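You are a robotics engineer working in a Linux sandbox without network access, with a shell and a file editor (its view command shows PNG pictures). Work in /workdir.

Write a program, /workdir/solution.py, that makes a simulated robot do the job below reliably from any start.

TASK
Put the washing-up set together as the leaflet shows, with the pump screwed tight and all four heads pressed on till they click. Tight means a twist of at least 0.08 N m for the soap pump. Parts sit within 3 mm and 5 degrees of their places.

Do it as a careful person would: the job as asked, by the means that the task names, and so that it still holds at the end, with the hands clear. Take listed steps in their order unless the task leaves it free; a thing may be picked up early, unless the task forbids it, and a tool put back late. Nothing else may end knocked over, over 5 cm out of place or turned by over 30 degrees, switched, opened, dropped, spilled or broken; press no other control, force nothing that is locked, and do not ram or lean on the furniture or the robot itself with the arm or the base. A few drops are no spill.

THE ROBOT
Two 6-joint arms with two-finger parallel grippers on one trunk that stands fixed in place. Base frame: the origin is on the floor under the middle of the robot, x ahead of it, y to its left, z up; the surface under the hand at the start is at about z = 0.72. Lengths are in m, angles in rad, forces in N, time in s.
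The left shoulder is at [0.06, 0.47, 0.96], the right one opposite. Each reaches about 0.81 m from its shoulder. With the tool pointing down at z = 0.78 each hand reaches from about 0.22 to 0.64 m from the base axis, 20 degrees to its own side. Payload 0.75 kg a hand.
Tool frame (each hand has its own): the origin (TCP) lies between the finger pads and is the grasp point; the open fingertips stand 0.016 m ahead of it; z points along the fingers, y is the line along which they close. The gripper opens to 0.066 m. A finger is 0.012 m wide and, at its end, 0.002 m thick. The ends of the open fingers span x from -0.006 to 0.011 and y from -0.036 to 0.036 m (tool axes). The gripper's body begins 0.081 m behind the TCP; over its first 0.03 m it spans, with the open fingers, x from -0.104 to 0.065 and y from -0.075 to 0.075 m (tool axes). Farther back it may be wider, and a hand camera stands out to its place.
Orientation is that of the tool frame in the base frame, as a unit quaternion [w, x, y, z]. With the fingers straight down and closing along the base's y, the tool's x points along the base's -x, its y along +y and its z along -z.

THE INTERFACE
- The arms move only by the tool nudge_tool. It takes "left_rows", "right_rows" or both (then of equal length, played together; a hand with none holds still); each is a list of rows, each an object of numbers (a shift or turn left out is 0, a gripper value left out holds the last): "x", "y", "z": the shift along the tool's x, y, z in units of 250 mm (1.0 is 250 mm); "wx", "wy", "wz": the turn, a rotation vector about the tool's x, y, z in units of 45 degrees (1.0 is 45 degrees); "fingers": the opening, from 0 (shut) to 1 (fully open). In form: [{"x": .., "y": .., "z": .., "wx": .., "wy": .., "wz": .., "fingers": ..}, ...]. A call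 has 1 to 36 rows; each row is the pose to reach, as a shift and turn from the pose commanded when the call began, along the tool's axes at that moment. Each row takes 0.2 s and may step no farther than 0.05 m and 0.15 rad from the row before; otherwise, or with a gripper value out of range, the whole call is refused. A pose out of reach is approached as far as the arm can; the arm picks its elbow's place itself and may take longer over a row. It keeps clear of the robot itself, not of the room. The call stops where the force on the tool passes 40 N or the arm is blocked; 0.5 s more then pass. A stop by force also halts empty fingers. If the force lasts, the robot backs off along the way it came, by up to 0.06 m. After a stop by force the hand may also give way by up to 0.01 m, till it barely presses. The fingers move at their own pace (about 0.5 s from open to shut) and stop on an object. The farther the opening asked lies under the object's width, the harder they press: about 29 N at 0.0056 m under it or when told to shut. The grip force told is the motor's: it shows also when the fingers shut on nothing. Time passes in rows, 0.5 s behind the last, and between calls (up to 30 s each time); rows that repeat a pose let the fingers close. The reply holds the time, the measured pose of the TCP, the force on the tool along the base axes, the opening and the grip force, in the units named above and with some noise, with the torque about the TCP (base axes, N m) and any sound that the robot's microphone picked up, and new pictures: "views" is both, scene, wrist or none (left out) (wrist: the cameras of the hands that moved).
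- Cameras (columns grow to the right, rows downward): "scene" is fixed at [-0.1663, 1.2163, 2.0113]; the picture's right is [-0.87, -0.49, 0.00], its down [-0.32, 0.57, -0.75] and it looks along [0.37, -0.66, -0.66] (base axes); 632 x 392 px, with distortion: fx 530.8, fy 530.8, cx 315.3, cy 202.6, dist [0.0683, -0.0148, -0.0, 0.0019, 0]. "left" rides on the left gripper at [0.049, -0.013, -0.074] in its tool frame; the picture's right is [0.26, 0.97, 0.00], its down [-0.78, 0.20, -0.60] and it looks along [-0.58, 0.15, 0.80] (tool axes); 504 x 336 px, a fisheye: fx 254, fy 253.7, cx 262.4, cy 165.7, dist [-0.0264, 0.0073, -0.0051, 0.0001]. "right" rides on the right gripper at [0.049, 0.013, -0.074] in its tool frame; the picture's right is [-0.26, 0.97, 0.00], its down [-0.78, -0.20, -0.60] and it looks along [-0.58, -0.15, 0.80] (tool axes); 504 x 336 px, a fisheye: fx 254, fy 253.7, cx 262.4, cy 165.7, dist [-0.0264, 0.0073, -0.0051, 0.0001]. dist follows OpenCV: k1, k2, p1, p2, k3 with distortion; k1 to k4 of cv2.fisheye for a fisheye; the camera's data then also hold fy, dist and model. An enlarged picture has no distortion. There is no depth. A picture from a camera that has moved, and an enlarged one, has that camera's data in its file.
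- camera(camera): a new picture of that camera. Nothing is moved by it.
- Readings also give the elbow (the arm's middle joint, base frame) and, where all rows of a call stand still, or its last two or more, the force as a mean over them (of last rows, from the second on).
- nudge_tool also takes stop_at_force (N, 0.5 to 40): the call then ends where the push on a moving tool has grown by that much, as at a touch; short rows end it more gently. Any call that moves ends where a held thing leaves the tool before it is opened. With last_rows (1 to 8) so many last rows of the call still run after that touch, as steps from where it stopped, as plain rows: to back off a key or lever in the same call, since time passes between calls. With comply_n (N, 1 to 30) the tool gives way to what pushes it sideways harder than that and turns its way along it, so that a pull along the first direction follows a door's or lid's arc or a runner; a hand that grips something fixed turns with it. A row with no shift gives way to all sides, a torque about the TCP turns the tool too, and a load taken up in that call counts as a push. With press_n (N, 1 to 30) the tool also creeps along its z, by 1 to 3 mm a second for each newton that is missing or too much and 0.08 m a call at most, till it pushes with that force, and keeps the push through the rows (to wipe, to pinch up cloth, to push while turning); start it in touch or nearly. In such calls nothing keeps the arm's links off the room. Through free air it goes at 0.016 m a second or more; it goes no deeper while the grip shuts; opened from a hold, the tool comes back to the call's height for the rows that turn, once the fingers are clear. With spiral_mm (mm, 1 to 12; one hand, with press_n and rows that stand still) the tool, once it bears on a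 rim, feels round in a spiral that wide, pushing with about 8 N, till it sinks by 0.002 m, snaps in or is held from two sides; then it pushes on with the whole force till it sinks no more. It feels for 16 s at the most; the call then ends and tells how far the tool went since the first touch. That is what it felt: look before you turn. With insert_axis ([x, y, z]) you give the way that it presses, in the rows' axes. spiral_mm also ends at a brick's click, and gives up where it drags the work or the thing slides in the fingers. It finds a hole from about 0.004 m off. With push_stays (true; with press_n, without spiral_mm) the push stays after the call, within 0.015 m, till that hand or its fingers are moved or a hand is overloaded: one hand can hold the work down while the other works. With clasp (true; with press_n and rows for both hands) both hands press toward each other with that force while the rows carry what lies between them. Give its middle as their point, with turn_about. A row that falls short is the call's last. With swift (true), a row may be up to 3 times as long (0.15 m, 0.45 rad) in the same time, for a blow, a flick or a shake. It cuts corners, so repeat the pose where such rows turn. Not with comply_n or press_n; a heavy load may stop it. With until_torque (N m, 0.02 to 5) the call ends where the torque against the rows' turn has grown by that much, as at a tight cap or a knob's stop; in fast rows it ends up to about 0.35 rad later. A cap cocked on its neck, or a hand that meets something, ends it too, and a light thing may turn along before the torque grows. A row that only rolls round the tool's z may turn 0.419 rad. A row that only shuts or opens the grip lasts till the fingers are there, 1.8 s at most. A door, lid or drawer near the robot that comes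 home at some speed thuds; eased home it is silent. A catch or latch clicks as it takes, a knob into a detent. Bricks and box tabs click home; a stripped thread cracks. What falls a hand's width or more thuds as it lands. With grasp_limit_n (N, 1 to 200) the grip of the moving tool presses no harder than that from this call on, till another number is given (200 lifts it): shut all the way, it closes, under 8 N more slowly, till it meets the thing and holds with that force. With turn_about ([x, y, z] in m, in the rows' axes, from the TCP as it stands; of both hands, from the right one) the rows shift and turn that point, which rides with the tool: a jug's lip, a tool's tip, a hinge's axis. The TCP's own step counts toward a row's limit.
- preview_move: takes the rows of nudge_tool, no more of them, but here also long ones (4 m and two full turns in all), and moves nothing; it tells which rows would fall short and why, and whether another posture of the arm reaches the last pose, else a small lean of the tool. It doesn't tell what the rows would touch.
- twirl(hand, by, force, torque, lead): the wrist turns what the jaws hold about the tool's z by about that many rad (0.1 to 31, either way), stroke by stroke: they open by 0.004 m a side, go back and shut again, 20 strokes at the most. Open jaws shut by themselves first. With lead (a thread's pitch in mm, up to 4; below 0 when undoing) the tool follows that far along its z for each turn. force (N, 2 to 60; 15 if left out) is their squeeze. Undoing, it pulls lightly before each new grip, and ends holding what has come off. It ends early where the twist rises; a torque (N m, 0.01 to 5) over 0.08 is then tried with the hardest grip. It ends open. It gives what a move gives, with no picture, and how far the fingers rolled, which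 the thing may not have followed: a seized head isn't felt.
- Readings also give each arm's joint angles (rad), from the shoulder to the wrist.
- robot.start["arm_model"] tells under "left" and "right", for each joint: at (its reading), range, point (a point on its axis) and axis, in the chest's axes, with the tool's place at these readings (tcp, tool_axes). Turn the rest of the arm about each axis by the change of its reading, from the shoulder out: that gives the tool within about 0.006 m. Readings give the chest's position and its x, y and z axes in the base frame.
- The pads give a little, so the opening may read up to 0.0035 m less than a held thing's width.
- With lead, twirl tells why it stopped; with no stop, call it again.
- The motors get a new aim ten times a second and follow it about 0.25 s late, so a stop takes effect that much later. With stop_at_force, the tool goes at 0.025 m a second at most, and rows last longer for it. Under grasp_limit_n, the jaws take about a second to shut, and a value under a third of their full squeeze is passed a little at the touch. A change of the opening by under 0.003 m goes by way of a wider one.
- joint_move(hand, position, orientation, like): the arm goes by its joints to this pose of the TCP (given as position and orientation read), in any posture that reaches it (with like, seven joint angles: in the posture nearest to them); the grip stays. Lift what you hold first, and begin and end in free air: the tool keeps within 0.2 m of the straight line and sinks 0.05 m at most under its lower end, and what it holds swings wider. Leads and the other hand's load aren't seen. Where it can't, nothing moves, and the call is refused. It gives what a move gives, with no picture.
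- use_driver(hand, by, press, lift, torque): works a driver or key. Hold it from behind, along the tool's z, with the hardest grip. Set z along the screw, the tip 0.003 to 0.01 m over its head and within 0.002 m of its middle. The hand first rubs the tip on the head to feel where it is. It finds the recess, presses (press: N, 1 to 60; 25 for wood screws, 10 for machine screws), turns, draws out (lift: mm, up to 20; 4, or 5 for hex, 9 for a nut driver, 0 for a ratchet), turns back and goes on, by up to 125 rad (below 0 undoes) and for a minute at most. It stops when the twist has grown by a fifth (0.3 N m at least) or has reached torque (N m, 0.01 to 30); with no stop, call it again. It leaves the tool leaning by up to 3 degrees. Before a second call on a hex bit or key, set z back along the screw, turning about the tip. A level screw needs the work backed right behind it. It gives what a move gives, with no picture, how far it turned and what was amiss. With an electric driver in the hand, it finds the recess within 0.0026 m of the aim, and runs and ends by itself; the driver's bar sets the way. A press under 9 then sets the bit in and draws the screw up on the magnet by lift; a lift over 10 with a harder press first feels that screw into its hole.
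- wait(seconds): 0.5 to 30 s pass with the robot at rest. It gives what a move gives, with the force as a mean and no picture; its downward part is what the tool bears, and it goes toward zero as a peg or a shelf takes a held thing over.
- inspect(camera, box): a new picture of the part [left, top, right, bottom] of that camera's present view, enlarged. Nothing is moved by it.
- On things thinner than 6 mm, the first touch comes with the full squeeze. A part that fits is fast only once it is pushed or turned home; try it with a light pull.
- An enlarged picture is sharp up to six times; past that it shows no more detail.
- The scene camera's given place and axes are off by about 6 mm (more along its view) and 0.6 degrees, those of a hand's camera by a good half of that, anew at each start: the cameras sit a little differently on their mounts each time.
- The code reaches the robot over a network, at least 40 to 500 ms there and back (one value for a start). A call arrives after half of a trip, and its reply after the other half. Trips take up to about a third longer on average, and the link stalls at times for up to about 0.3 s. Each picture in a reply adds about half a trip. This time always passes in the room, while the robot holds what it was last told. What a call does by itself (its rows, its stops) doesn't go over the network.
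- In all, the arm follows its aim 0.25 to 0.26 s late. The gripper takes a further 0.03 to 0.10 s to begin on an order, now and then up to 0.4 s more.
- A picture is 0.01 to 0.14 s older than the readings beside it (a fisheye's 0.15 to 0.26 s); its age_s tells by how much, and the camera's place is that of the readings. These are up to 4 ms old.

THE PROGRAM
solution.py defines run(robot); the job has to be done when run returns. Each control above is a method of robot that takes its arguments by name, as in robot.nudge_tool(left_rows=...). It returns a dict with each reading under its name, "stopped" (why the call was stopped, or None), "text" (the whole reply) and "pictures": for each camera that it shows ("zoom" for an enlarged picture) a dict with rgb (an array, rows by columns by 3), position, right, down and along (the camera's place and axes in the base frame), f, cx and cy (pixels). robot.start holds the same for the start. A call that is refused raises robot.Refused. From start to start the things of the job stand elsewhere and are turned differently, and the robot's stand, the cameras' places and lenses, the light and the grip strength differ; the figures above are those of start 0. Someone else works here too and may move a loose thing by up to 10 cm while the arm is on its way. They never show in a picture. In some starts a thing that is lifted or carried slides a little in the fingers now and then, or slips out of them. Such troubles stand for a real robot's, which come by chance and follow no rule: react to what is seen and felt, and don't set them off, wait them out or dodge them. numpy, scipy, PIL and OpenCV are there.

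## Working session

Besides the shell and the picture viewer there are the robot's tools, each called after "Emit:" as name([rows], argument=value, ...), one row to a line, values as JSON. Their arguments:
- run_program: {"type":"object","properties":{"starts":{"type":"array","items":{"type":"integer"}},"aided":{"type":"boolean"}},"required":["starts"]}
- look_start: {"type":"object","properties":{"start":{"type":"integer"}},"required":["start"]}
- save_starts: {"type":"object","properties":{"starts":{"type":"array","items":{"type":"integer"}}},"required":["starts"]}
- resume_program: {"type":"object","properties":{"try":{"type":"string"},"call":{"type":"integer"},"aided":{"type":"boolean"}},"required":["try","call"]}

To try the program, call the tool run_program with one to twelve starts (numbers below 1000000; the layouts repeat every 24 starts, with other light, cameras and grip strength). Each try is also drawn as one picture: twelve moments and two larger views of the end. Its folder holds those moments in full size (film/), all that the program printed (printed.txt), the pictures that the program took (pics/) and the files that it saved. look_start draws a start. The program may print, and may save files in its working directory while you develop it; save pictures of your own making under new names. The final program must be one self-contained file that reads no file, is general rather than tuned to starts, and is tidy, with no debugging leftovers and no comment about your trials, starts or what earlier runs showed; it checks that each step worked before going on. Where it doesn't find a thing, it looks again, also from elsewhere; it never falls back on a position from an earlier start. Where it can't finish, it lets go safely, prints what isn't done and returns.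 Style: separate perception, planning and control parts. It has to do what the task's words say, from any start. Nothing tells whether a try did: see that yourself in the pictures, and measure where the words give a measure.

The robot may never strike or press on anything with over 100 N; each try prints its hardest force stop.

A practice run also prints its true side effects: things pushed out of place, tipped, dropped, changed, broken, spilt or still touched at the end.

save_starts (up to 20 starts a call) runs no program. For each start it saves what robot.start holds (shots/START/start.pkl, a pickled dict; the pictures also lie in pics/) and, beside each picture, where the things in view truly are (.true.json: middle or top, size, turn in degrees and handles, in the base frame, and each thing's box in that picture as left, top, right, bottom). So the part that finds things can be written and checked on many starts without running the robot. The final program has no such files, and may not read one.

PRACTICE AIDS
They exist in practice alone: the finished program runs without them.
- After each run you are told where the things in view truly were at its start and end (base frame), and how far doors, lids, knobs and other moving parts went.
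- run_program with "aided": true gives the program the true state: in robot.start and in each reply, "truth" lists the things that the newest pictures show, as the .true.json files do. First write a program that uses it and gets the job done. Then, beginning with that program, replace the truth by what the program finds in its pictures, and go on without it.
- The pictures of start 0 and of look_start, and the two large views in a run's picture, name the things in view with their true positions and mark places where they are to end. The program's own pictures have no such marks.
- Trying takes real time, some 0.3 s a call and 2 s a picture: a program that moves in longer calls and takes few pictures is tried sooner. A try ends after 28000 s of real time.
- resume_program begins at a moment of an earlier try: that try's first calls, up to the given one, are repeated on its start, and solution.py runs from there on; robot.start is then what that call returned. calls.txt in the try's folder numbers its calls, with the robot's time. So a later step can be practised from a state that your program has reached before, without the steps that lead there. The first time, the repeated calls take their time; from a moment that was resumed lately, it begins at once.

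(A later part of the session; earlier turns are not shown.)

```bash
cd /workdir && cat src/g_world.py src/i_routes.py
```

```text
class World:
    """Where the arms truly are and where the things are, as far as it has been seen."""

    SLACK = spread(0.3, 0.08)
    SHAKE = spread(0.08, 0.03)
    LINK_ERRORS = (spread(3, (0.4, 0.4, 1.1)), spread(0.4, (0.12, 0.6, 0.12)), spread(0.4, (0.12, 0.7, 0.12)),
                   spread(0.4, (0.12, 0.12, 3)), spread(0.3, (0.12, 2, 0.12)), spread(0.7, (0.12, 0.12, 3)))

    def __init__(self, start):
        self.belief = Belief()
        self.known = set()
        self.readings, self.joints, self.openings, self.held = {}, {}, {}, {}
        for side, arm in ARMS.items():
            parent = None
            for k, error in enumerate(self.LINK_ERRORS):
                self.belief.place(f"{side} link {k}", parent, np.eye(4) if k else shift(*arm.shoulder), error)
                parent = f"{side} link {k}"
            self.belief.place(arm.tool, parent, np.eye(4), self.SLACK)
            self.belief.place(arm.camera, arm.tool, arm.mount, spread((3.5, 3, 4.5), 0.35))
        self.read(start)

    def read(self, reply):
        for side in ARMS:
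            w, x, y, z = reply[f"{side}_orientation"]
            self.set_reading(side, pose(Rotation.from_quat([x, y, z, w]).as_matrix(), reply[f"{side}_position"]))
            self.openings[side] = reply[f"{side}_gripper_width"]

    def set_reading(self, side, reading):
        arm = ARMS[side]
        joints = arm.solve(reading)
        way = norm(joints - self.joints.get(side, joints))
        self.readings[side], self.joints[side] = reading, joints
        for k, step in enumerate(arm.steps(joints)):
            self.belief.nodes[f"{side} link {k}"].onward = step
        self.belief.fade(arm.tool, np.exp(-way / 0.5), self.SLACK)

    def tool(self, side):
        return self.belief.pose(ARMS[side].tool)

    def mount(self, side):
        return self.belief.nodes[ARMS[side].camera].local

    def tool_at(self, side, joints):
        """Where the tool truly is at these joint readings."""
        tool = np.eye(4)
        for k, step in enumerate(ARMS[side].steps(joints)):
            tool = tool @ self.belief.nodes[f"{side} link {k}"].local @ step
        return tool @ self.belief.nodes[ARMS[side].tool].local

    def joints_for(self, side, tool):
        """What the joints read when the tool truly has this pose."""
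        arm, reading = ARMS[side], tool
        for _ in range(3):
            joints = arm.solve(reading)
            reading = arm.forward(joints) @ inverse(self.tool_at(side, joints)) @ tool
        return arm.solve(reading)

    def pose(self, part):
        return self.belief.pose(part.name)

    def middle(self, part):
        return apply(self.pose(part), part.shape.middle)

    def table_middle(self):
        """Midway between the boards; until they are seen, the walls are taken to be near."""
        if {BEECH, WALNUT} <= self.known:
            return (self.pose(BEECH) + self.pose(WALNUT))[:2, 3] / 2
        return np.array([0.55, 0.0])

    def on_table(self, points, margin=0.0):
        """Whether points are over the open table top."""
        x, y = np.moveaxis(points[..., :2] - self.table_middle(), -1, 0)
        by_leaflet = (x > LEAFLET_FOOT + 8 * MM - margin) & (np.abs(y) < LEAFLET_HALF_WIDTH + margin)
        return ((points[..., 0] > BASE_FRONT + margin) & (x < TABLE_BACK - margin)
                & (np.abs(y) < TABLE_HALF_WIDTH - margin) & ~by_leaflet)

    def floor(self, points):
        """The height of the table, a board or the stand's slab under points."""
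        height = np.full(points.shape[:-1], TABLE)
        for slab in self.known & set(THICKNESSES):
            local = apply(inverse(self.pose(slab)), points)[..., :2]
            height += THICKNESSES[slab] * np.all(np.abs(local) < slab.shape.corners.max(axis=0)[:2], axis=-1)
        return height

    def gap(self, part, at):
        """How far a part at this pose floats over the table or board."""
        points = apply(at, part.spots[0])
        return (points[:, 2] - self.floor(points)).min()

    def seated_pose(self, seat):
        """Where the part is to be; one that sits on the round pump faces as the holder does."""
        below = self.pose(seat.on)
        if seat.on is PUMP:
            below = pose(rot_between(UP, below[:3, 2]) @ rot_z(yaw_of(self.pose(HOLDER))), below[:3, 3])
        return below @ pose(rot_z(seat.turn * DEG), np.array(seat.place) * MM)

    def misfit(self, seat):
        """How far a part's middle is from its place, and by what angle it is turned from it."""
        at = self.pose(seat.part)
        goal = seat.part.nearest_like(self.seated_pose(seat), at)
        return norm(apply(goal, seat.part.shape.middle) - self.middle(seat.part)), norm(twist_between(at, goal)[3:])

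    def put(self, part, local, covariance, parent=None):
        self.belief.place(part.name, parent, local, covariance)
        self.known.add(part)

    def settle(self, seat, height=0.0):
        """A part that is let go in its seat stands upright there; only a loose one can be off the middle."""
        local, loose = inverse(self.pose(seat.on)) @ self.pose(seat.part), seat.joint == "loose"
        if local[2, 2] < 0:
            local = local @ seat.part.symmetries[-1]
        place = np.array(seat.place) * MM + UP * height
        if loose:
            place[:2] = local[:2, 3]
        play = 1.5 if loose else 0.3
        self.put(seat.part, pose(rot_between(local[:3, 2], UP) @ local[:3, :3], place),
                 spread((play, play, 0.3 if loose else 1.2), (0.4, 0.4, 2.5)), seat.on.name)

    def in_seat(self, seat):
        return seat.part in self.known and self.belief.nodes[seat.part.name].parent == seat.on.name

    def forget(self, part):
        """The part is no longer where it was; its old place is kept as a hint for the search."""
        self.belief.attach(part.name, None)
        self.known.discard(part)

    def jump(self, part):
        """How a part may have moved unseen: slid between the fingertips, or been nudged where it stands."""
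        side = self.holder_of(part)
        if part is STAND:
            return spread((2, 2, 0.05), (0.02, 0.02, 2))
        if self.belief.nodes[part.name].parent == HOLDER.name:
            return spread((2, 2, 0.7), (0.3, 0.3, 4))
        if side is None:
            return spread(2, 3)
        pinch = self.tool(side) @ shift(*PINCH_POINT)
        into = carry_twist(pinch[:3, 3], self.pose(part)[:3, 3]) @ both(pinch[:3, :3])
        return into @ spread((2.5, 0.6, 2.5), (2, 5, 2)) @ into.T

    def riders(self, part):
        """All that has been fitted onto a part."""
        first = [other for other in THINGS if other in self.known and self.belief.nodes[other.name].parent == part.name]
        return first + [rider for other in first for rider in self.riders(other)]

    def holder_of(self, part):
        return next((side for side, held in self.held.items() if held is part), None)

    def shapes(self, without=()):
        return [(part.shape, self.pose(part)) for part in THINGS if part in self.known and part not in without]

    def hands(self):
        return [item for side, arm in ARMS.items() for item in arm.hand_shapes(self.tool(side), self.openings[side])]


class Eyes:
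    """Takes pictures with the hands' cameras and brings the world's poses in line with them."""

    WIDE = (140, 0, 385, 245)
    FINGERTIPS = (130, 60, 395, 280)
    SEEN = 0.4

    def __init__(self, robot, world):
        self.robot, self.world = robot, world
        self.lenses = {side: robot.start["pictures"][side] for side in ARMS}
        self.offsets = {side: [] for side in ARMS}

    def shoot(self, side, box):
        picture = self.robot.inspect(camera=side, box=[int(edge) for edge in box])["pictures"]["zoom"]
        world, arm = self.world, ARMS[side]
        reading = camera_pose(picture) @ inverse(arm.mount)
        self.offsets[side].append(world.readings[side][:3, 3] - reading[:3, 3])
        world.set_reading(side, shift(*np.median(self.offsets[side], axis=0)) @ reading)
        world.belief.place("picture", arm.camera, np.eye(4), world.SHAKE)
        return View(picture, world.belief.pose("picture"), world.hands(), side, world.joints[side])

    def revise(self, view):
        """Bring the pose of an earlier view in line with what is known about the arm by now."""
        tool = self.world.tool_at(view.side, view.joints)
        view.pose, view.hands = tool @ self.world.mount(view.side), ARMS[view.side].hand_shapes(tool, FULL_OPENING)

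    def box_around(self, side, points, margin):
        """The part of the fisheye's picture that holds the points, with a margin in metres."""
        lens = self.lenses[side]
        local = apply(inverse(self.world.belief.pose(ARMS[side].camera)), points)
        pixels = unit(local[:, :2]) * angle_between(local, UP)[:, None] * lens["f"] + [lens["cx"], lens["cy"]]
        low, high = pixels.min(axis=0), pixels.max(axis=0)
        half = np.clip((high - low).max() / 2 + margin / norm(local, axis=1).mean() * lens["f"], 55, 150)
        centre = np.clip((low + high) / 2, half, np.array(lens["rgb"].shape[1::-1]) - 1 - half)
        return np.r_[centre - half, centre + half]

    def follow(self, view, name, shape, blockers, jump=None):
        """Match a shape in the newest view; a good match corrects the belief.

        A jump is the covariance of a move that it may have made; that is believed if it fits clearly better.
        """
        belief, taken = self.world.belief, np.zeros((6, 6))
        guess, doubt = belief.pose(name), belief.doubt(name, "picture")
        fit = Matcher([view], shape, guess, doubt, blockers).fit()
        for times, unless in () if jump is None else ((1, 0.9), (9, 0.55)):
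            if fit.quality < unless:
                other = Matcher([view], shape, guess, doubt + times * jump, blockers).fit()
                colours = [colour_agreement([(view, blockers)], shape, found.pose)[0] for found in (fit, other)]
                if other.quality > fit.quality + 0.08 and colours[1] > 0.85 * colours[0]:
                    fit, taken = other, times * jump
        if fit.quality >= self.SEEN:
            belief.loosen(name, taken)
            belief.measure(name, "picture", fit.twist, fit.information)
            view.pose, view.hands = belief.pose("picture"), self.world.hands()
        return fit

    def track(self, view, part, jump=None):
        return self.follow(view, part.name, part.shape, self.world.shapes([part]), jump).quality

    def look_at_fingers(self, side):
        view = self.shoot(side, self.FINGERTIPS)
        view.hands = []
        self.follow(view, ARMS[side].tool, OPEN_FINGERTIPS, [])

    def look(self, side, *parts, focus=None):
        """Take a picture of the parts and say of each whether it was about where it was expected."""
        world = self.world
        if focus is None:
            focus = np.vstack([apply(world.pose(part), part.shape.corners) for part in parts])
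        doubt = max(np.trace(world.belief.doubt(part.name, ARMS[side].camera)[:3, :3]) for part in parts)
        view = self.shoot(side, self.box_around(side, focus, 10 * MM + 1.5 * np.sqrt(doubt)))
        return [self.track(view, part, world.jump(part)) >= self.SEEN for part in parts]


# ======================================================================================
# Planning: free room, routes, viewpoints and grasps
# ======================================================================================

class Relief:
    """The heights of the table and of all on it, for telling how much room points have."""

    CELL = 2 * MM
    CORNER = np.array([0.0, -0.9])
    CELLS = (520, 860)
    RADII = np.array([0, 2, 4, 8, 12, 20, 30, 44]) * MM

    def __init__(self, world, without=(), lowest=TABLE):
        heights = np.full(self.CELLS, TABLE, np.float32)
        x, y = (self.CORNER[k] + self.CELL * np.arange(self.CELLS[k]) for k in (0, 1))
        heights[x < BASE_FRONT] = BASE_TOP
        x, y = x - world.table_middle()[0], y - world.table_middle()[1]
        heights[:, np.abs(y) < LEAFLET_HALF_WIDTH] += np.clip(LEAFLET_SLOPE * (x - LEAFLET_FOOT), 0, 0.28)[:, None]
        heights[x > TABLE_BACK] = heights[:, y < -TABLE_HALF_WIDTH] = TABLE + 1
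        carried = {part for held in world.held.values() for part in (held, *world.riders(held))}
        for part in world.known - set(without) - carried:
            points = apply(world.pose(part), part.cloud)
            np.maximum.at(heights, self.cells(points), points[:, 2].astype(np.float32))
        heights = np.maximum(heights, np.float32(lowest))
        sizes = np.round(2 * self.RADII / self.CELL).astype(int) + 1
        self.layers = np.dstack([cv2.dilate(heights, cv2.getStructuringElement(cv2.MORPH_ELLIPSE, (n, n))) for n in sizes])

    @classmethod
    def cells(cls, points):
        cells = np.clip(((points[..., :2] - cls.CORNER) / cls.CELL).astype(int), 0, np.array(cls.CELLS) - 1)
        return cells[..., 0], cells[..., 1]

    def heights(self, points):
        return self.layers[self.cells(points) + (0,)]

    def room(self, points, beside_only=False):
        """Each point's distance from the relief, up to the largest radius; negative inside it."""
        above = points[..., 2:].astype(np.float32) - self.layers[self.cells(points)]
        if beside_only:
            above = np.sign(above)
        beside = np.hypot(np.maximum(above[..., 1:], 0), self.RADII[:-1].astype(np.float32)).min(axis=-1)
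        return np.minimum(np.minimum(above[..., 0], beside), self.RADII[-1])


def spread_points(poses, points):
    """The points at each pose of a stack."""
    return points @ np.swapaxes(poses[..., :3, :3], -1, -2) + poses[..., None, :3, 3]


@lru_cache(64)
def finger_points(opening):
    sections = np.array(FINGER_SECTIONS, float)
    points = []
    for z in (16, 12, 8, 3, -2, -8, -15, -22, -32, -44, -54):
        x0, x1, inner, outer = (np.interp(z, sections[:, 0], sections[:, k]) for k in range(1, 5))
        points += [(x, sign * (y + opening / MM / 2), z)
                   for x in (x0, (x0 + x1) / 2, x1) for y in (inner, outer) for sign in (-1, 1)]
    return np.array(points) * MM


class Bulk:
    """Points that stand for a hand and its load in the tool frame, each with a radius."""

    def __init__(self, side, opening, load=np.zeros((0, 3))):
        groups = ((finger_points(opening), 0), (ARMS[side].body_points, 10 * MM), (load, 2 * MM))
        self.points = np.vstack([points for points, _ in groups])
        self.radii = np.concatenate([np.full(len(points), radius) for points, radius in groups])

    @classmethod
    def of(cls, world, side):
        if side not in world.held:
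            return cls(side, FULL_OPENING)
        part = world.held[side]
        return cls(side, world.openings[side], apply(inverse(world.tool(side)) @ world.pose(part), part.spots[0][::3]))

    def room(self, relief, tools):
        return (relief.room(spread_points(tools, self.points)) - self.radii).min(axis=-1)


HAND_BALLS = np.array([(2, 0, 0, 42), (3, 0, -45, 58), (3, 55, -80, 30), (3, -55, -80, 30), (48, 0, -86, 30),
                       (-78, 0, -107, 45), (0, 0, -125, 50), (0, 0, -195, 55)]) * MM


def arm_balls(world, side, tools):
    """Centres and radii of balls that cover the load, the hand and the forearm at each tool pose."""
    arm, balls = ARMS[side], HAND_BALLS
    if side in world.held:
        part = world.held[side]
        balls = np.vstack([np.r_[apply(inverse(world.tool(side)), world.middle(part)), part.shape.radius], balls])
    waist, upper = arm.steps(arm.solve(tools))[:2]
    elbow = (waist @ upper)[..., None, :3, 3] + arm.shoulder
    hand = spread_points(tools, balls[:, :3])
    share = np.linspace(0, 0.8, 5)[:, None]
    forearm = elbow * (1 - share) + hand[..., -1:, :] * share
    return np.concatenate([hand, forearm], axis=-2), np.r_[balls[:, 3], np.full(5, 55 * MM)]


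def room_between_arms(world, side, tools, other_tool=None, first_ball=0):
    """The room that there truly is, or that the robot believes there is if that is much less."""
    other = OTHER[side]
    true = tools, world.tool(other) if other_tool is None else other_tool
    read = [ARMS[s].forward(world.joints_for(s, at)) for s, at in zip((side, other), true)]
    rooms = []
    for mine, theirs in (true, read):
        (centres, radii), (others, other_radii) = arm_balls(world, side, mine), arm_balls(world, other, theirs)
        room = norm(centres[..., None, :] - others, axis=-1) - radii[:, None] - other_radii
        rooms.append(room[..., first_ball:, first_ball:].min(axis=(-1, -2)))
    return np.minimum(rooms[0], rooms[1] + 10 * MM)


def joint_path(side, corners):
    """Joint angles along straight joint moves, in steps that one row can take."""
    arm, path = ARMS[side], []
    for a, b in zip(corners, corners[1:]):
        poses = arm.forward(np.linspace(a, b, 21))
        way = norm(np.diff(poses[:, :3, 3], axis=0), axis=1).max()
        turn = norm(rot_vector(poses[1:, :3, :3] @ np.swapaxes(poses[:-1, :3, :3], 1, 2)), axis=1).max()
        count = int(np.ceil(max(20 * way / 0.044, 20 * turn / 0.135, np.abs(b - a).max() / 0.25)))
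        path.extend(np.linspace(a, b, count + 1)[1:])
    return np.array(path or corners[-1:])


CRUISING = TABLE + 0.125        # over any loose part, wherever it may have been put meanwhile


def stops_near(world, side, joints, level):
    """Postures that lead away from one: raised over a level, backed off, or swung away from the other arm."""
    arm, tool, stops = ARMS[side], world.tool_at(side, joints), []
    backed = [world.joints_for(side, tool @ shift(z=-back)) for back in (0.05, 0.1)]
    swung = [joints - swing * np.eye(6)[0] for swing in (0.15, 0.35, 0.6)]
    for start in (joints, *backed, *swung):
        place = world.tool_at(side, start)[:3, 3]
        heights = level + np.array((0, 0.025, 0.05, 0.08, 0.12, 0.16, 0.22) if start is joints else (0.05, 0.14))
        rises = np.clip((heights - place[2]) / norm((place - arm.shoulder)[:2]), 0, 0.7)
        stops += [start - rise * np.eye(6)[1] for rise in np.unique([0, *rises])]
    return [stop for stop in stops[1:] if arm.ease(stop) >= min(arm.ease(joints), 0.03) - 1e-9]


def plan_route(world, relief, side, goal, alone=True):
    """Joint angles along the shortest way to a tool pose that keeps the hand and its load clear of things.

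    An arm that moves alone also keeps clear of the other one. Gives None if there is no such way.
    """
    bulk = Bulk.of(world, side)
    ends = np.array([world.joints[side], world.joints_for(side, goal)])
    tools = world.tool_at(side, ends)
    places, room, apart = tools[:, :3, 3], bulk.room(relief, tools), room_between_arms(world, side, tools)
    stops = np.array([*ends, ARMS[side].PARKED, *(s for end in ends for s in stops_near(world, side, end, places[:, 2].max()))])

    @lru_cache(None)
    def spare_room(a, b):
        way = world.tool_at(side, np.linspace(stops[a], stops[b], 2 + int(np.abs(stops[b] - stops[a]).max() / 0.04)))
        easing = 0.25 * norm(way[:, None, :3, 3] - places, axis=2) - 3 * MM
        spare = (bulk.room(relief, way) - np.minimum((room + easing).min(axis=1), 28 * MM)).min()
        midway = norm(way[:, None, :2, 3] - places[:, :2], axis=2).min(axis=1) > 0.06
        spare = spread_points(way[midway], bulk.points)[..., 2].min(initial=CRUISING + spare) - CRUISING
        if alone:
            spare = (room_between_arms(world, side, way) - np.minimum((apart + easing).min(axis=1), 20 * MM)).min(initial=spare)
        return spare

    for squeeze in np.array([0.01, 7, 14]) * MM:
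        lengths = norm((stops[:, None] - stops) * [1, 1, 0.8, 0.4, 0.4, 0.3], axis=2) + 0.1
        while True:
            distances, onward = dijkstra(lengths, indices=1, return_predecessors=True)
            if np.isinf(distances[0]):
                break
            route = [0]
            while route[-1] != 1 and spare_room(*sorted((route[-1], onward[route[-1]]))) > -squeeze:
                route.append(onward[route[-1]])
            if route[-1] == 1:
                return joint_path(side, list(stops[route]))
            lengths[route[-1], onward[route[-1]]] = lengths[onward[route[-1]], route[-1]] = 0
    return None


def heading_from(side, target):
    outward = target - ARMS[side].shoulder
    return np.arctan2(outward[1], outward[0])


def viewing_pose(world, side, target, sight, distance, roll=0.0, raised=17 * DEG):
    """Tool poses that look along the sight lines at a target, which shows above the fingertips."""
    mount = world.mount(side)
    ahead = mount[:3, :3] @ [0, -np.sin(raised), np.cos(raised)]
    heading, pitch = np.arctan2(sight[..., 1], sight[..., 0]), angle_between(sight, -UP)
    facing = rot_z(heading) @ rot_y(-pitch) @ rot_z(heading_from(side, target) - heading + roll)
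    rotation = facing @ rot_y(np.pi) @ rot_between(ahead, UP)
    return pose(rotation, target - sight * np.asarray(distance)[..., None] - rotation @ mount[:3, 3])


def sight_line(heading, pitch):
    """The direction that leans by pitch from straight down toward the heading."""
    return np.stack([np.sin(pitch) * np.cos(heading), np.sin(pitch) * np.sin(heading), -np.cos(pitch)], axis=-1)


def plan_view(world, relief, side, points, blockers, distance, liking, other_tools=()):
    """A tool pose, clear of the other arm's poses too, that shows the points; liking rates sight lines and rolls."""
    arm, target = ARMS[side], points.mean(axis=0)
    heading, pitch, roll, stretch = (a.ravel() for a in np.meshgrid(
        np.arange(0, 360, 15) * DEG, np.arange(5, 80, 10) * DEG, np.arange(-90, 91, 30) * DEG, (1, 1.25, 1.6)))
    sight = sight_line(heading, pitch)
    tools = viewing_pose(world, side, target, sight, distance * stretch, roll)
    joints = arm.solve(tools)
    cost = (stretch - 1 - liking(sight, roll) + 0.08 * np.abs(joints - world.joints[side]).max(axis=1)
            + 0.1 * np.abs(joints[:, 3]) + np.maximum(joints[:, 0] - 1.25, 0) + np.maximum(0.6 - joints[:, 4], 0)
            + np.where(arm.ease(joints) > 0.12, 0, np.inf))
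    order = np.argsort(cost)[:min(900, np.isfinite(cost).sum())]
    free = ((Bulk.of(world, side).room(relief, tools[order]) > 25 * MM)
            & (arm.ease(world.joints_for(side, tools[order])) > 0.03))
    for other_tool in (world.tool(OTHER[side]), *other_tools):
        free &= room_between_arms(world, side, tools[order], other_tool) > 20 * MM
    for swing in (0.08, 0.16, 0.26, 0.4):
        free &= room_between_arms(world, side, arm.forward(joints[order] - swing * np.eye(6)[0])) > 20 * MM
    best = np.inf, None
    for k in order[free][:150]:
        if cost[k] >= best[0]:
            break
        hidden = 1 - in_sight(target - sight[k] * distance * stretch[k], points, blockers).mean()
        if cost[k] + 2 * hidden < best[0]:
            best = cost[k] + 2 * hidden, tools[k]
    return best[1]


def survey_poses(world, side):
    """Tool poses whose pictures cover this arm's side of the table, from the outside inward."""
    arm, poses = ARMS[side], []
    targets = ((-0.15, 0.68), (-0.2, 0.5), (-0.15, 0.33), (0.17, 0.5), (0.12, 0.68), (0.4, 0.68),
               (0.55, 0.5), (0.45, 0.33), (1.0, 0.36), (0.92, 0.53), (0.68, 0.68))
    for k, (heading, radius) in enumerate(targets):
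        target, eye = (arm.shoulder * [1, 1, 0] + rot_z(arm.sign * turn) @ [out, 0, z] for turn, out, z in (
            (heading, radius, TABLE + 0.02), (max(heading, 0.08), 0.06 + 0.6 * radius, TABLE + 0.33)))
        poses.append(viewing_pose(world, side, target, unit(target - eye), norm(target - eye),
                                  (-1) ** k * 14 * DEG, 10 * DEG))
    return poses
```

```bash
cd /workdir && cat src/d_arm.py src/k_motion.py; cat dev/off.py; cat rep.py
```

```text
FULL_OPENING = 66 * MM
PINCH_POINT = np.array([3.0, 0, 12]) * MM      # where the fingertips bear on a part, in the tool frame
FINGER_SECTIONS = (                            # z, x from, x to, inner y, outer y
    (-68, -17, 19, 7, 24), (-54, -22, 24, 6.3, 24.5), (-44, -22, 28, 5.4, 24.5), (-33, -18.5, 19, 4.4, 22.5),
    (-22, -14.75, 15.95, 3.4, 18.1), (16, -1.75, 8.3, 0, 1.35))


def finger_rings(sign, gap=0):
    return [frame(z, x0, x1, *sorted((sign * (inner + gap / 2), sign * (outer + gap / 2))))
            for z, x0, x1, inner, outer in FINGER_SECTIONS]


FINGERS = {sign: Shape(["finger"] + finger_rings(sign)) for sign in (-1, 1)}
OPEN_FINGERTIPS = Shape(*[["cut", rings[-2], "finger", rings[-1]]
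                          for rings in (finger_rings(sign, FULL_OPENING / MM) for sign in (-1, 1))], spacing=1 * MM)


class ArmModel:
    """The nominal build of one arm: its joints, its hand and its camera."""

    UPPER_ARM = np.array([0.06, 0.0, 0.3])
    FOREARM = 0.3
    HAND = 0.1997
    LOW = np.array([-2.0, -1.7, 0.38, -2.7, 0.2, -2.95])
    HIGH = np.array([2.4, 1.2, 3.0, 2.7, 2.15, 2.95])
    STIFFNESS = np.array([200, 260, 230, 100, 90, 30])      # N m per rad
    PARKED = np.array([0.2, -0.15, 1.6, 0.0, 1.5, 0.0])

    def __init__(self, side, sign, camera_turn):
        self.side, self.sign = side, sign
        self.shoulder = np.array([0.06, -0.47 * sign, 0.96])
        self.mount = pose(rot(camera_turn), np.array([48.6, 12.85 * sign, -74.0]) * MM)
        self.tool, self.camera = f"{side} tool", f"{side} camera"
        self.body = Shape(block("hand", -14, 20, -75, 75, -92, -68), block("hand", -32, 32, -30, 30, -215, -92),
                          block("hand", 20, 66, 13 * sign - 11, 13 * sign + 11, -96, -76),
                          block("hand", -105, -32, -24, 24, -135, -80))
        self.body_points = self.body.scatter(170)[0]

    def steps(self, joints):
        """Each link's pose in the link before it, and the tool's in the last link."""
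        q, s = np.moveaxis(np.asarray(joints), -1, 0), self.sign
        return [pose(rot_z(s * q[0])), pose(rot_y(q[1])) @ shift(*self.UPPER_ARM),
                pose(rot_y(q[2])) @ shift(z=self.FOREARM), pose(rot_z(s * q[3])), pose(rot_y(q[4])),
                pose(rot_z(s * q[5])) @ shift(z=self.HAND)]

    def forward(self, joints):
        tool = shift(*self.shoulder)
        for step in self.steps(joints):
            tool = tool @ step
        return tool

    def jacobian(self, joints, point=np.zeros(3)):
        """How a point that rides with the tool moves with each joint."""
        tools = self.forward(joints + 1e-5 * np.eye(7, 6)) @ shift(*point)
        return (tools[:6, :3, 3] - tools[6, :3, 3]).T / 1e-5

    def solve(self, tool):
        """Joint angles for tool poses; a pose too far away gives a straight elbow."""
        wrist = tool[..., :3, 3] - self.HAND * tool[..., :3, 2] - self.shoulder
        upper, crook = norm(self.UPPER_ARM), np.arctan2(self.UPPER_ARM[0], self.UPPER_ARM[2])
        heading = np.arctan2(wrist[..., 1], wrist[..., 0])
        cosine = (np.sum(wrist ** 2, axis=-1) - upper ** 2 - self.FOREARM ** 2) / (2 * upper * self.FOREARM)
        bend = np.arccos(np.clip(cosine, -1, 1))
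        lean = (np.arctan2(norm(wrist[..., :2], axis=-1), wrist[..., 2])
                - np.arctan2(self.FOREARM * np.sin(bend), upper + self.FOREARM * np.cos(bend)))
        m = np.swapaxes(rot_z(heading) @ rot_y(lean + bend), -1, -2) @ tool[..., :3, :3]
        return np.stack([self.sign * heading, lean - crook, bend + crook,
                         self.sign * np.arctan2(m[..., 1, 2], m[..., 0, 2]), np.arccos(np.clip(m[..., 2, 2], -1, 1)),
                         self.sign * np.arctan2(m[..., 2, 1], -m[..., 2, 0])], axis=-1)

    def ease(self, joints):
        """How far the nearest joint stays from its limit; negative out of reach."""
        return np.minimum(joints - self.LOW, self.HIGH - joints).min(axis=-1)

    def hand_shapes(self, tool, opening):
        return [(FINGERS[s], tool @ shift(y=s * opening / 2)) for s in (-1, 1)] + [(self.body, tool)]


ARMS = {"left": ArmModel("left", -1, (-0.544, -0.419, 1.264)),
        "right": ArmModel("right", 1, (-0.4476, -0.5824, 1.759))}
OTHER = {"left": "right", "right": "left"}


# ======================================================================================
# Control: moving the arms
# ======================================================================================

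class Trouble(Exception):
    """A step did not go as planned."""


class NoWay(Trouble):
    """No free way to a pose was found; nothing has moved."""


class Servo:
    """Turns wanted joint angles into aims. A soft joint sags, and friction holds it back."""

    FRICTION = np.array([0.06, 0.55, 0.3, 0.06, 0.13, 0.1]) * DEG
    LEANING_FRICTION = np.array([0, 0.33, 0, 0, 0, 0]) * DEG       # more, as the upper arm leans out
    REVERSAL_GAIN = 6

    def __init__(self, joints):
        self.sag = np.array([0.1, -0.4, 0.0, -0.3, -0.2, 0.1]) * DEG
        self.restart(joints)

    def restart(self, joints):
        """The robot has set its aim to where the arm is."""
        self.wanted = self.aim = joints
        self.lead, self.push = np.zeros((2, 6))

    def aim_for(self, joints):
        friction = self.FRICTION + self.LEANING_FRICTION * np.sin(joints[1])
        self.lead = np.clip(self.lead + self.REVERSAL_GAIN * (joints - self.wanted), -friction, friction)
        self.wanted = joints
        return joints + self.sag + self.lead + self.push

    def learn(self, joints):
        """The present aim has brought the joints here."""
        self.sag = np.clip(self.sag + wrap(self.wanted - joints), -4 * DEG, 4 * DEG)
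        self.wanted = joints


@dataclass
class Track:
    """A straight way on which a tool comes in to a pose."""
    side: str
    home: np.ndarray
    axis: np.ndarray        # points back along the way
    point: np.ndarray       # what has to keep to the way, in the tool frame

    def at(self, height):
        return shift(*self.axis * height) @ self.home


class Motion:
    """Moves the tools to true poses."""

    ROWS = 36
    CAUGHT = 4.5 * MM       # a tool that lags this much has met something

    def __init__(self, robot, world):
        self.robot, self.world = robot, world
        self.reply, self.clicks = robot.start, 0
        self.servos = {side: Servo(world.joints[side]) for side in ARMS}

    def _call(self, rows, options):
        try:
            self.reply = self.robot.nudge_tool(**options, **{f"{side}_rows": rows[side] for side in rows})
        except self.robot.Refused as refusal:
            for side in rows:
                self.relax(side)
            raise Trouble(f"a move was refused: {refusal}") from refusal
        self.world.read(self.reply)
        self.clicks += bool(re.search(r"heard:.*(snap|click)", self.reply["text"]))

    def _aims(self, side, path):
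        """Aims for a path of joint angles, with steps that are too long for a row divided."""
        servo = self.servos[side]
        aims = [servo.aim]
        for joints in path:
            aim = servo.aim_for(joints)
            step = twist_between(*ARMS[side].forward([aims[-1], aim]))
            aims.extend(np.linspace(aims[-1], aim, int(max(norm(step[:3]) / 0.048, norm(step[3:]) / 0.145)) + 2)[1:])
        return aims[1:]

    def _rows(self, side, aims, opening):
        arm, rows = ARMS[side], []
        for step in inverse(arm.forward(self.servos[side].aim)) @ arm.forward(aims):
            values = np.r_[step[:3, 3] / 0.25, rot_vector(step[:3, :3]) / (45 * DEG)]
            rows.append(dict(zip(("x", "y", "z", "wx", "wy", "wz"), values.tolist())))
            if opening is not None:
                rows[-1]["fingers"] = float(np.clip(opening / FULL_OPENING, 0, 1))
        return rows

    def play(self, paths, opening=None, **options):
        """Send each arm along its path of joint angles."""
        paths = {side: self._aims(side, path) for side, path in paths.items()}
        count = max(len(path) for path in paths.values())
        for first in range(0, count, self.ROWS):
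            rows = range(first, min(first + self.ROWS, count))
            aims = {side: [path[min(k, len(path) - 1)] for k in rows] for side, path in paths.items()}
            self._call({side: self._rows(side, aims[side], opening) for side in aims}, options)
            cut_short = self.reply["stopped"]
            for side, servo in ((side, self.servos[side]) for side in aims):
                servo.aim = aims[side][-1]
                if self.reply["stopped"] or f"{side} hand out of reach" in self.reply["text"]:
                    servo.restart(self.world.joints[side])
                    cut_short = cut_short or "out of reach"
            if cut_short:
                raise Trouble(f"a move ended early: {cut_short}")

    def travel(self, goals, opening=None):
        """Bring tools to their goals through free air."""
        relief = Relief(self.world)
        paths = {side: plan_route(self.world, relief, side, goal, len(goals) == 1) for side, goal in goals.items()}
        if any(path is None for path in paths.values()):
            raise NoWay("an arm has no free way to where it should go")
        self.play({side: [*path, path[-1]] for side, path in paths.items()}, opening)
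        for side in goals:
            self.learn(side)

    def park(self, *sides):
        for side in sides:
            arm = ARMS[side]
            if np.abs(self.world.joints[side] - arm.PARKED).max() > 0.1:
                self.travel({side: self.world.tool_at(side, arm.PARKED)})

    def learn(self, side, apart_from=np.zeros(3), point=np.zeros(3)):
        """Put the tool's miss down to sag, apart from a point's miss along a direction."""
        world, servo = self.world, self.servos[side]
        tool = world.tool(side)
        miss = apply(world.tool_at(side, servo.wanted), point) - apply(tool, point)
        servo.learn(world.joints_for(side, shift(*apart_from * (miss @ apart_from)) @ tool))

    def line(self, side, goal, pace=15 * MM, opening=None, **options):
        """Move a tool straight to a pose, by at most pace in each row."""
        start = self.world.tool_at(side, self.servos[side].wanted)
        way = twist_between(start, goal)
        count = int(max(norm(way[:3]) / pace, norm(way[3:]) / 0.1)) + 1
        tools = np.array([moved(start, way * k / count) for k in range(1, count + 1)])
        self.play({side: self.world.joints_for(side, tools)}, opening, **options)

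    def rise(self, side, height):
        """Go straight up, in stages, as the arm sags by an unknown amount when it takes up a load."""
        start = self.world.tool(side)
        for stage in np.linspace(0, height, 2 + int(height / 0.03))[1:]:
            self.line(side, shift(z=stage) @ start, 7 * MM)
            self.learn(side)

    def grip(self, side, opening, rows=3, **options):
        self.play({side: [self.servos[side].wanted] * rows}, opening, **options)

    def swing(self, side, joints):
        """Move the joints straight to these angles, and rest there for a steady reading."""
        self.play({side: [*joint_path(side, [self.servos[side].wanted, joints]), joints, joints]})

    def relax(self, side):
        """Let the next aim press no way."""
        servo = self.servos[side]
        servo.wanted, (servo.lead, servo.push) = self.world.joints[side], np.zeros((2, 6))

    def miss(self, side, goal, point):
        """The way from a point that rides with the tool to where the goal pose has it."""
        return apply(goal, point) - apply(self.world.tool(side), point)

    def height(self, track):
        return -self.miss(track.side, track.home, track.point) @ track.axis

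    def centre(self, track, lowest, within, rounds=6):
        """In free air, correct the tool till it is close to the track."""
        for _ in range(rounds):
            height = self.height(track)
            if norm(self.miss(track.side, track.at(height), track.point)) < within and \
                    norm(twist_between(self.world.tool(track.side), track.home)[3:]) < within / 0.06:
                return
            self.line(track.side, track.at(max(height - 0.3 * MM, lowest)))
            self.learn(track.side)

    def advance(self, track, to, step):
        """Go along the track to a height; False if the tool comes to rest on something before."""
        height = asked = self.height(track)
        while height > to + 1 * MM:
            way, before = min(step if height == asked else 2.5 * MM, max(height - to, 2 * MM)), height
            stalled, asked = height > asked, asked - way
            self.line(track.side, track.at(asked), 6 * MM)
            height = self.height(track)
            if before - height > 0.7 * way:
                asked = height
                self.learn(track.side)
            else:
                self.learn(track.side, track.axis, track.point)
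            stuck = stalled and before - height < 0.35 * way and height - asked > self.CAUGHT
            if stuck or self.reply[f"{track.side}_wrist_force"][2] > 15:
                return False
        return True
"""offline helpers: load a try, rebuild views, draw overlays"""
import sys,pickle,glob,json,os
os.environ['OPENBLAS_NUM_THREADS']='1'
exec(''.join(open(f).read() for f in sorted(glob.glob('/workdir/src/*.py')))+open('/workdir/dev/harness.py').read())
sys.path.insert(0,'/workdir/tmp');from mont import mont;from plot import plot
SH={p.name:p.shape for p in THINGS};SH.update({'f+':FINGERS[1],'f-':FINGERS[-1],'tips':OPEN_FINGERTIPS,**{s:a.body for s,a in ARMS.items()}})
PART={p.name:p for p in THINGS}
class Run:
    def __init__(s,name):
        s.dir='/workdir/runs/'+name;L=pickle.load(open(s.dir+'/log.pkl','rb'));s.L=L
        s.calls={e[1]:e[2:] for e in L if e[0]=='call'};s.fits=[e[1] for e in L if e[0]=='fit']
        s.shots=[n for n,c in s.calls.items() if c[0]=='inspect']
        s.files=dict(zip(s.shots[::-1],sorted(glob.glob(s.dir+'/pics/*_zoom.png'),key=lambda f:-int(os.path.basename(f).split('_')[0]))))
    def pic(s,n):
        p=dict(s.calls[n][2]['pictures']['zoom']);p['rgb']=cv2.imread(s.files[n])[...,::-1].copy();return p
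    def view(s,e): return View(s.pic(e['n']),e['cam'],un(e['hands']))
    def truth(s,upto=10**9):
        T={}
        for n,c in s.calls.items():
            if n>upto: break
            seen={}
            for t in c[2].get('truth') or []: seen.setdefault(t['name'],[]).append(t)
            for k,v in seen.items():
                if len(v)>=len(T.get(k,[])):T[k]=v
        return T
def un(l): return [(SH[n],p.astype(float)) for n,p in l]
def bright(rgb):
    im=rgb[...,::-1].astype(float);return np.ascontiguousarray(np.clip((im/np.percentile(im,99))**.75*245,0,255).astype('uint8'))
def draw(v,items,text='',sc=1,blockers=()):
    im=cv2.resize(bright(v.rgb),None,fx=sc,fy=sc,interpolation=cv2.INTER_CUBIC)
    for sh,P,*col in items:
        o=Outline(v,sh,P,[b for b in blockers if b[0] is not sh])
        if not len(o.index): continue
        d,w=o.match(3)
        for p,ww in zip(o.pixels,w): cv2.circle(im,tuple((((p+.5)*sc-.5)*16).round().astype(int)),14,col[0] if col else (0,0,255) if ww<.3 else (255,0,0),-1,cv2.LINE_AA,4)
    cv2.putText(im,text,(3,20),0,.7,(0,0,0),4);cv2.putText(im,text,(3,20),0,.7,(0,255,255),2)
    return im
def shot(R,n,sc=1):
    F=[e for e in R.fits if e['n']==n]
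    if not F:
        return draw(View(R.pic(n),np.eye(4),[]),[],str(n),sc)
    v=R.view(F[0])
    return draw(v,[(SH[e['shape']],v.pose@inverse(e['cam'])@e['pose']) for e in F],f"{n}{F[0]['side'][0]} "+' '.join(f"{e['q']:.2f}" for e in F),sc,un(F[-1]['blockers']))
class Replay:
    """world + eyes fed from a log; goto(n) gives the view of call n"""
    def __init__(s,R):
        s.R=R;s.start=copy.deepcopy(R.calls[0][2])
        for p in s.start['pictures'].values(): p['rgb']=np.zeros((336,504,3),np.uint8)
        s.w=World(s.start);s.e=Eyes(s,s.w)
        globals()['REC']=s;s.n=0;s.truth=R.truth()
    def inspect(s,**k): return {'pictures':{'zoom':s.R.pic(s.n)}}
    def goto(s,n):
        s.n=n;k=max(i for i,c in s.R.calls.items() if i<n and 'left_position' in c[2]);s.w.read(s.R.calls[k][2])
        s.side=s.R.calls[n][1]['camera'];return s.e.shoot(s.side,(0,0,1,1))
def fitdims(build,p,free,obs,reaches=(6,5,4,3,3,3),prior=1.):
    "obs: [view, pose, guess, cov, blockers]"
    p=dict(p);p0=np.array([p[k] for k in free])
    for reach in reaches:
        sh=build(**p);dX=[]
        for k in free:
            s2=build(**{**p,k:p[k]+1e-4});dd,j=cKDTree(s2.edge_points).query(sh.edge_points);dX.append((s2.edge_points[j]-sh.edge_points)/1e-4*(dd<2e-5)[:,None])
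        H=np.eye(len(free))/prior**2;g=-H@(np.array([p[k] for k in free])-p0);rs=[]
        for o in obs:
            v,P,G,C,B=o;ol=Outline(v,sh,P,B);S=np.linalg.inv(C)
            if ol.lengths.sum()<30: continue
            for it in range(3):
                ol.put(P);d,w=ol.match(reach);J=np.einsum('ij,ijk->ik',ol.normals,ol.flow);q=(w*ol.lengths).sum()/ol.lengths.sum();w=w*ol.lengths/20
                A=np.linalg.inv(J.T@(J*w[:,None])+S);b=J.T@(w*d)-S@twist_between(G,P)
                if it<2: P=moved(P,A@b)
            o[1]=P;rs.append((np.sqrt((w*d*d).sum()/w.sum()),q))
            K=np.stack([(J[:,:3]*(x[ol.index]@P[:3,:3].T)).sum(1) for x in dX],1);Bm=K.T@(J*w[:,None])
            H=H+K.T@(K*w[:,None])-Bm@A@Bm.T;g+=K.T@(w*d)-Bm@A@b
        for k,x in zip(free,np.linalg.solve(H,g)):p[k]+=x
    print(' '.join(f'{k}={p[k]:.2f}({s:.2f})' for k,s in zip(free,np.sqrt(np.diag(np.linalg.inv(H))))),np.mean(rs,0),len(rs))
    return p
def dfl(f):
    import inspect;return {k:v.default for k,v in inspect.signature(f).parameters.items()}
def runs(pat): return sorted((os.path.basename(d) for d in glob.glob('/workdir/runs/'+pat)),key=lambda d:(d[:3],int(d.split('start')[1])))
def rep(f,*pairs):
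    import glob
    p=glob.glob(f'/workdir/src/{f}_*.py')[0] if len(f)==1 else '/workdir/'+f;s=open(p).read()
    for a,b in zip(pairs[::2],pairs[1::2]):
        assert s.count(a)==1,(p,s.count(a),a);s=s.replace(a,b)
    open(p,'w').write(s)
def cut(f,a,b,new):
    "replace from marker a up to (not including) marker b; b None = to the end"
    import glob
    p=glob.glob(f'/workdir/src/{f}_*.py')[0] if len(f)==1 else '/workdir/'+f;s=open(p).read()
    assert s.count(a)==1,(p,s.count(a),a);i=s.index(a);j=len(s) if b is None else s.index(b,i+1)
    open(p,'w').write(s[:i]+new+s[j:])
```

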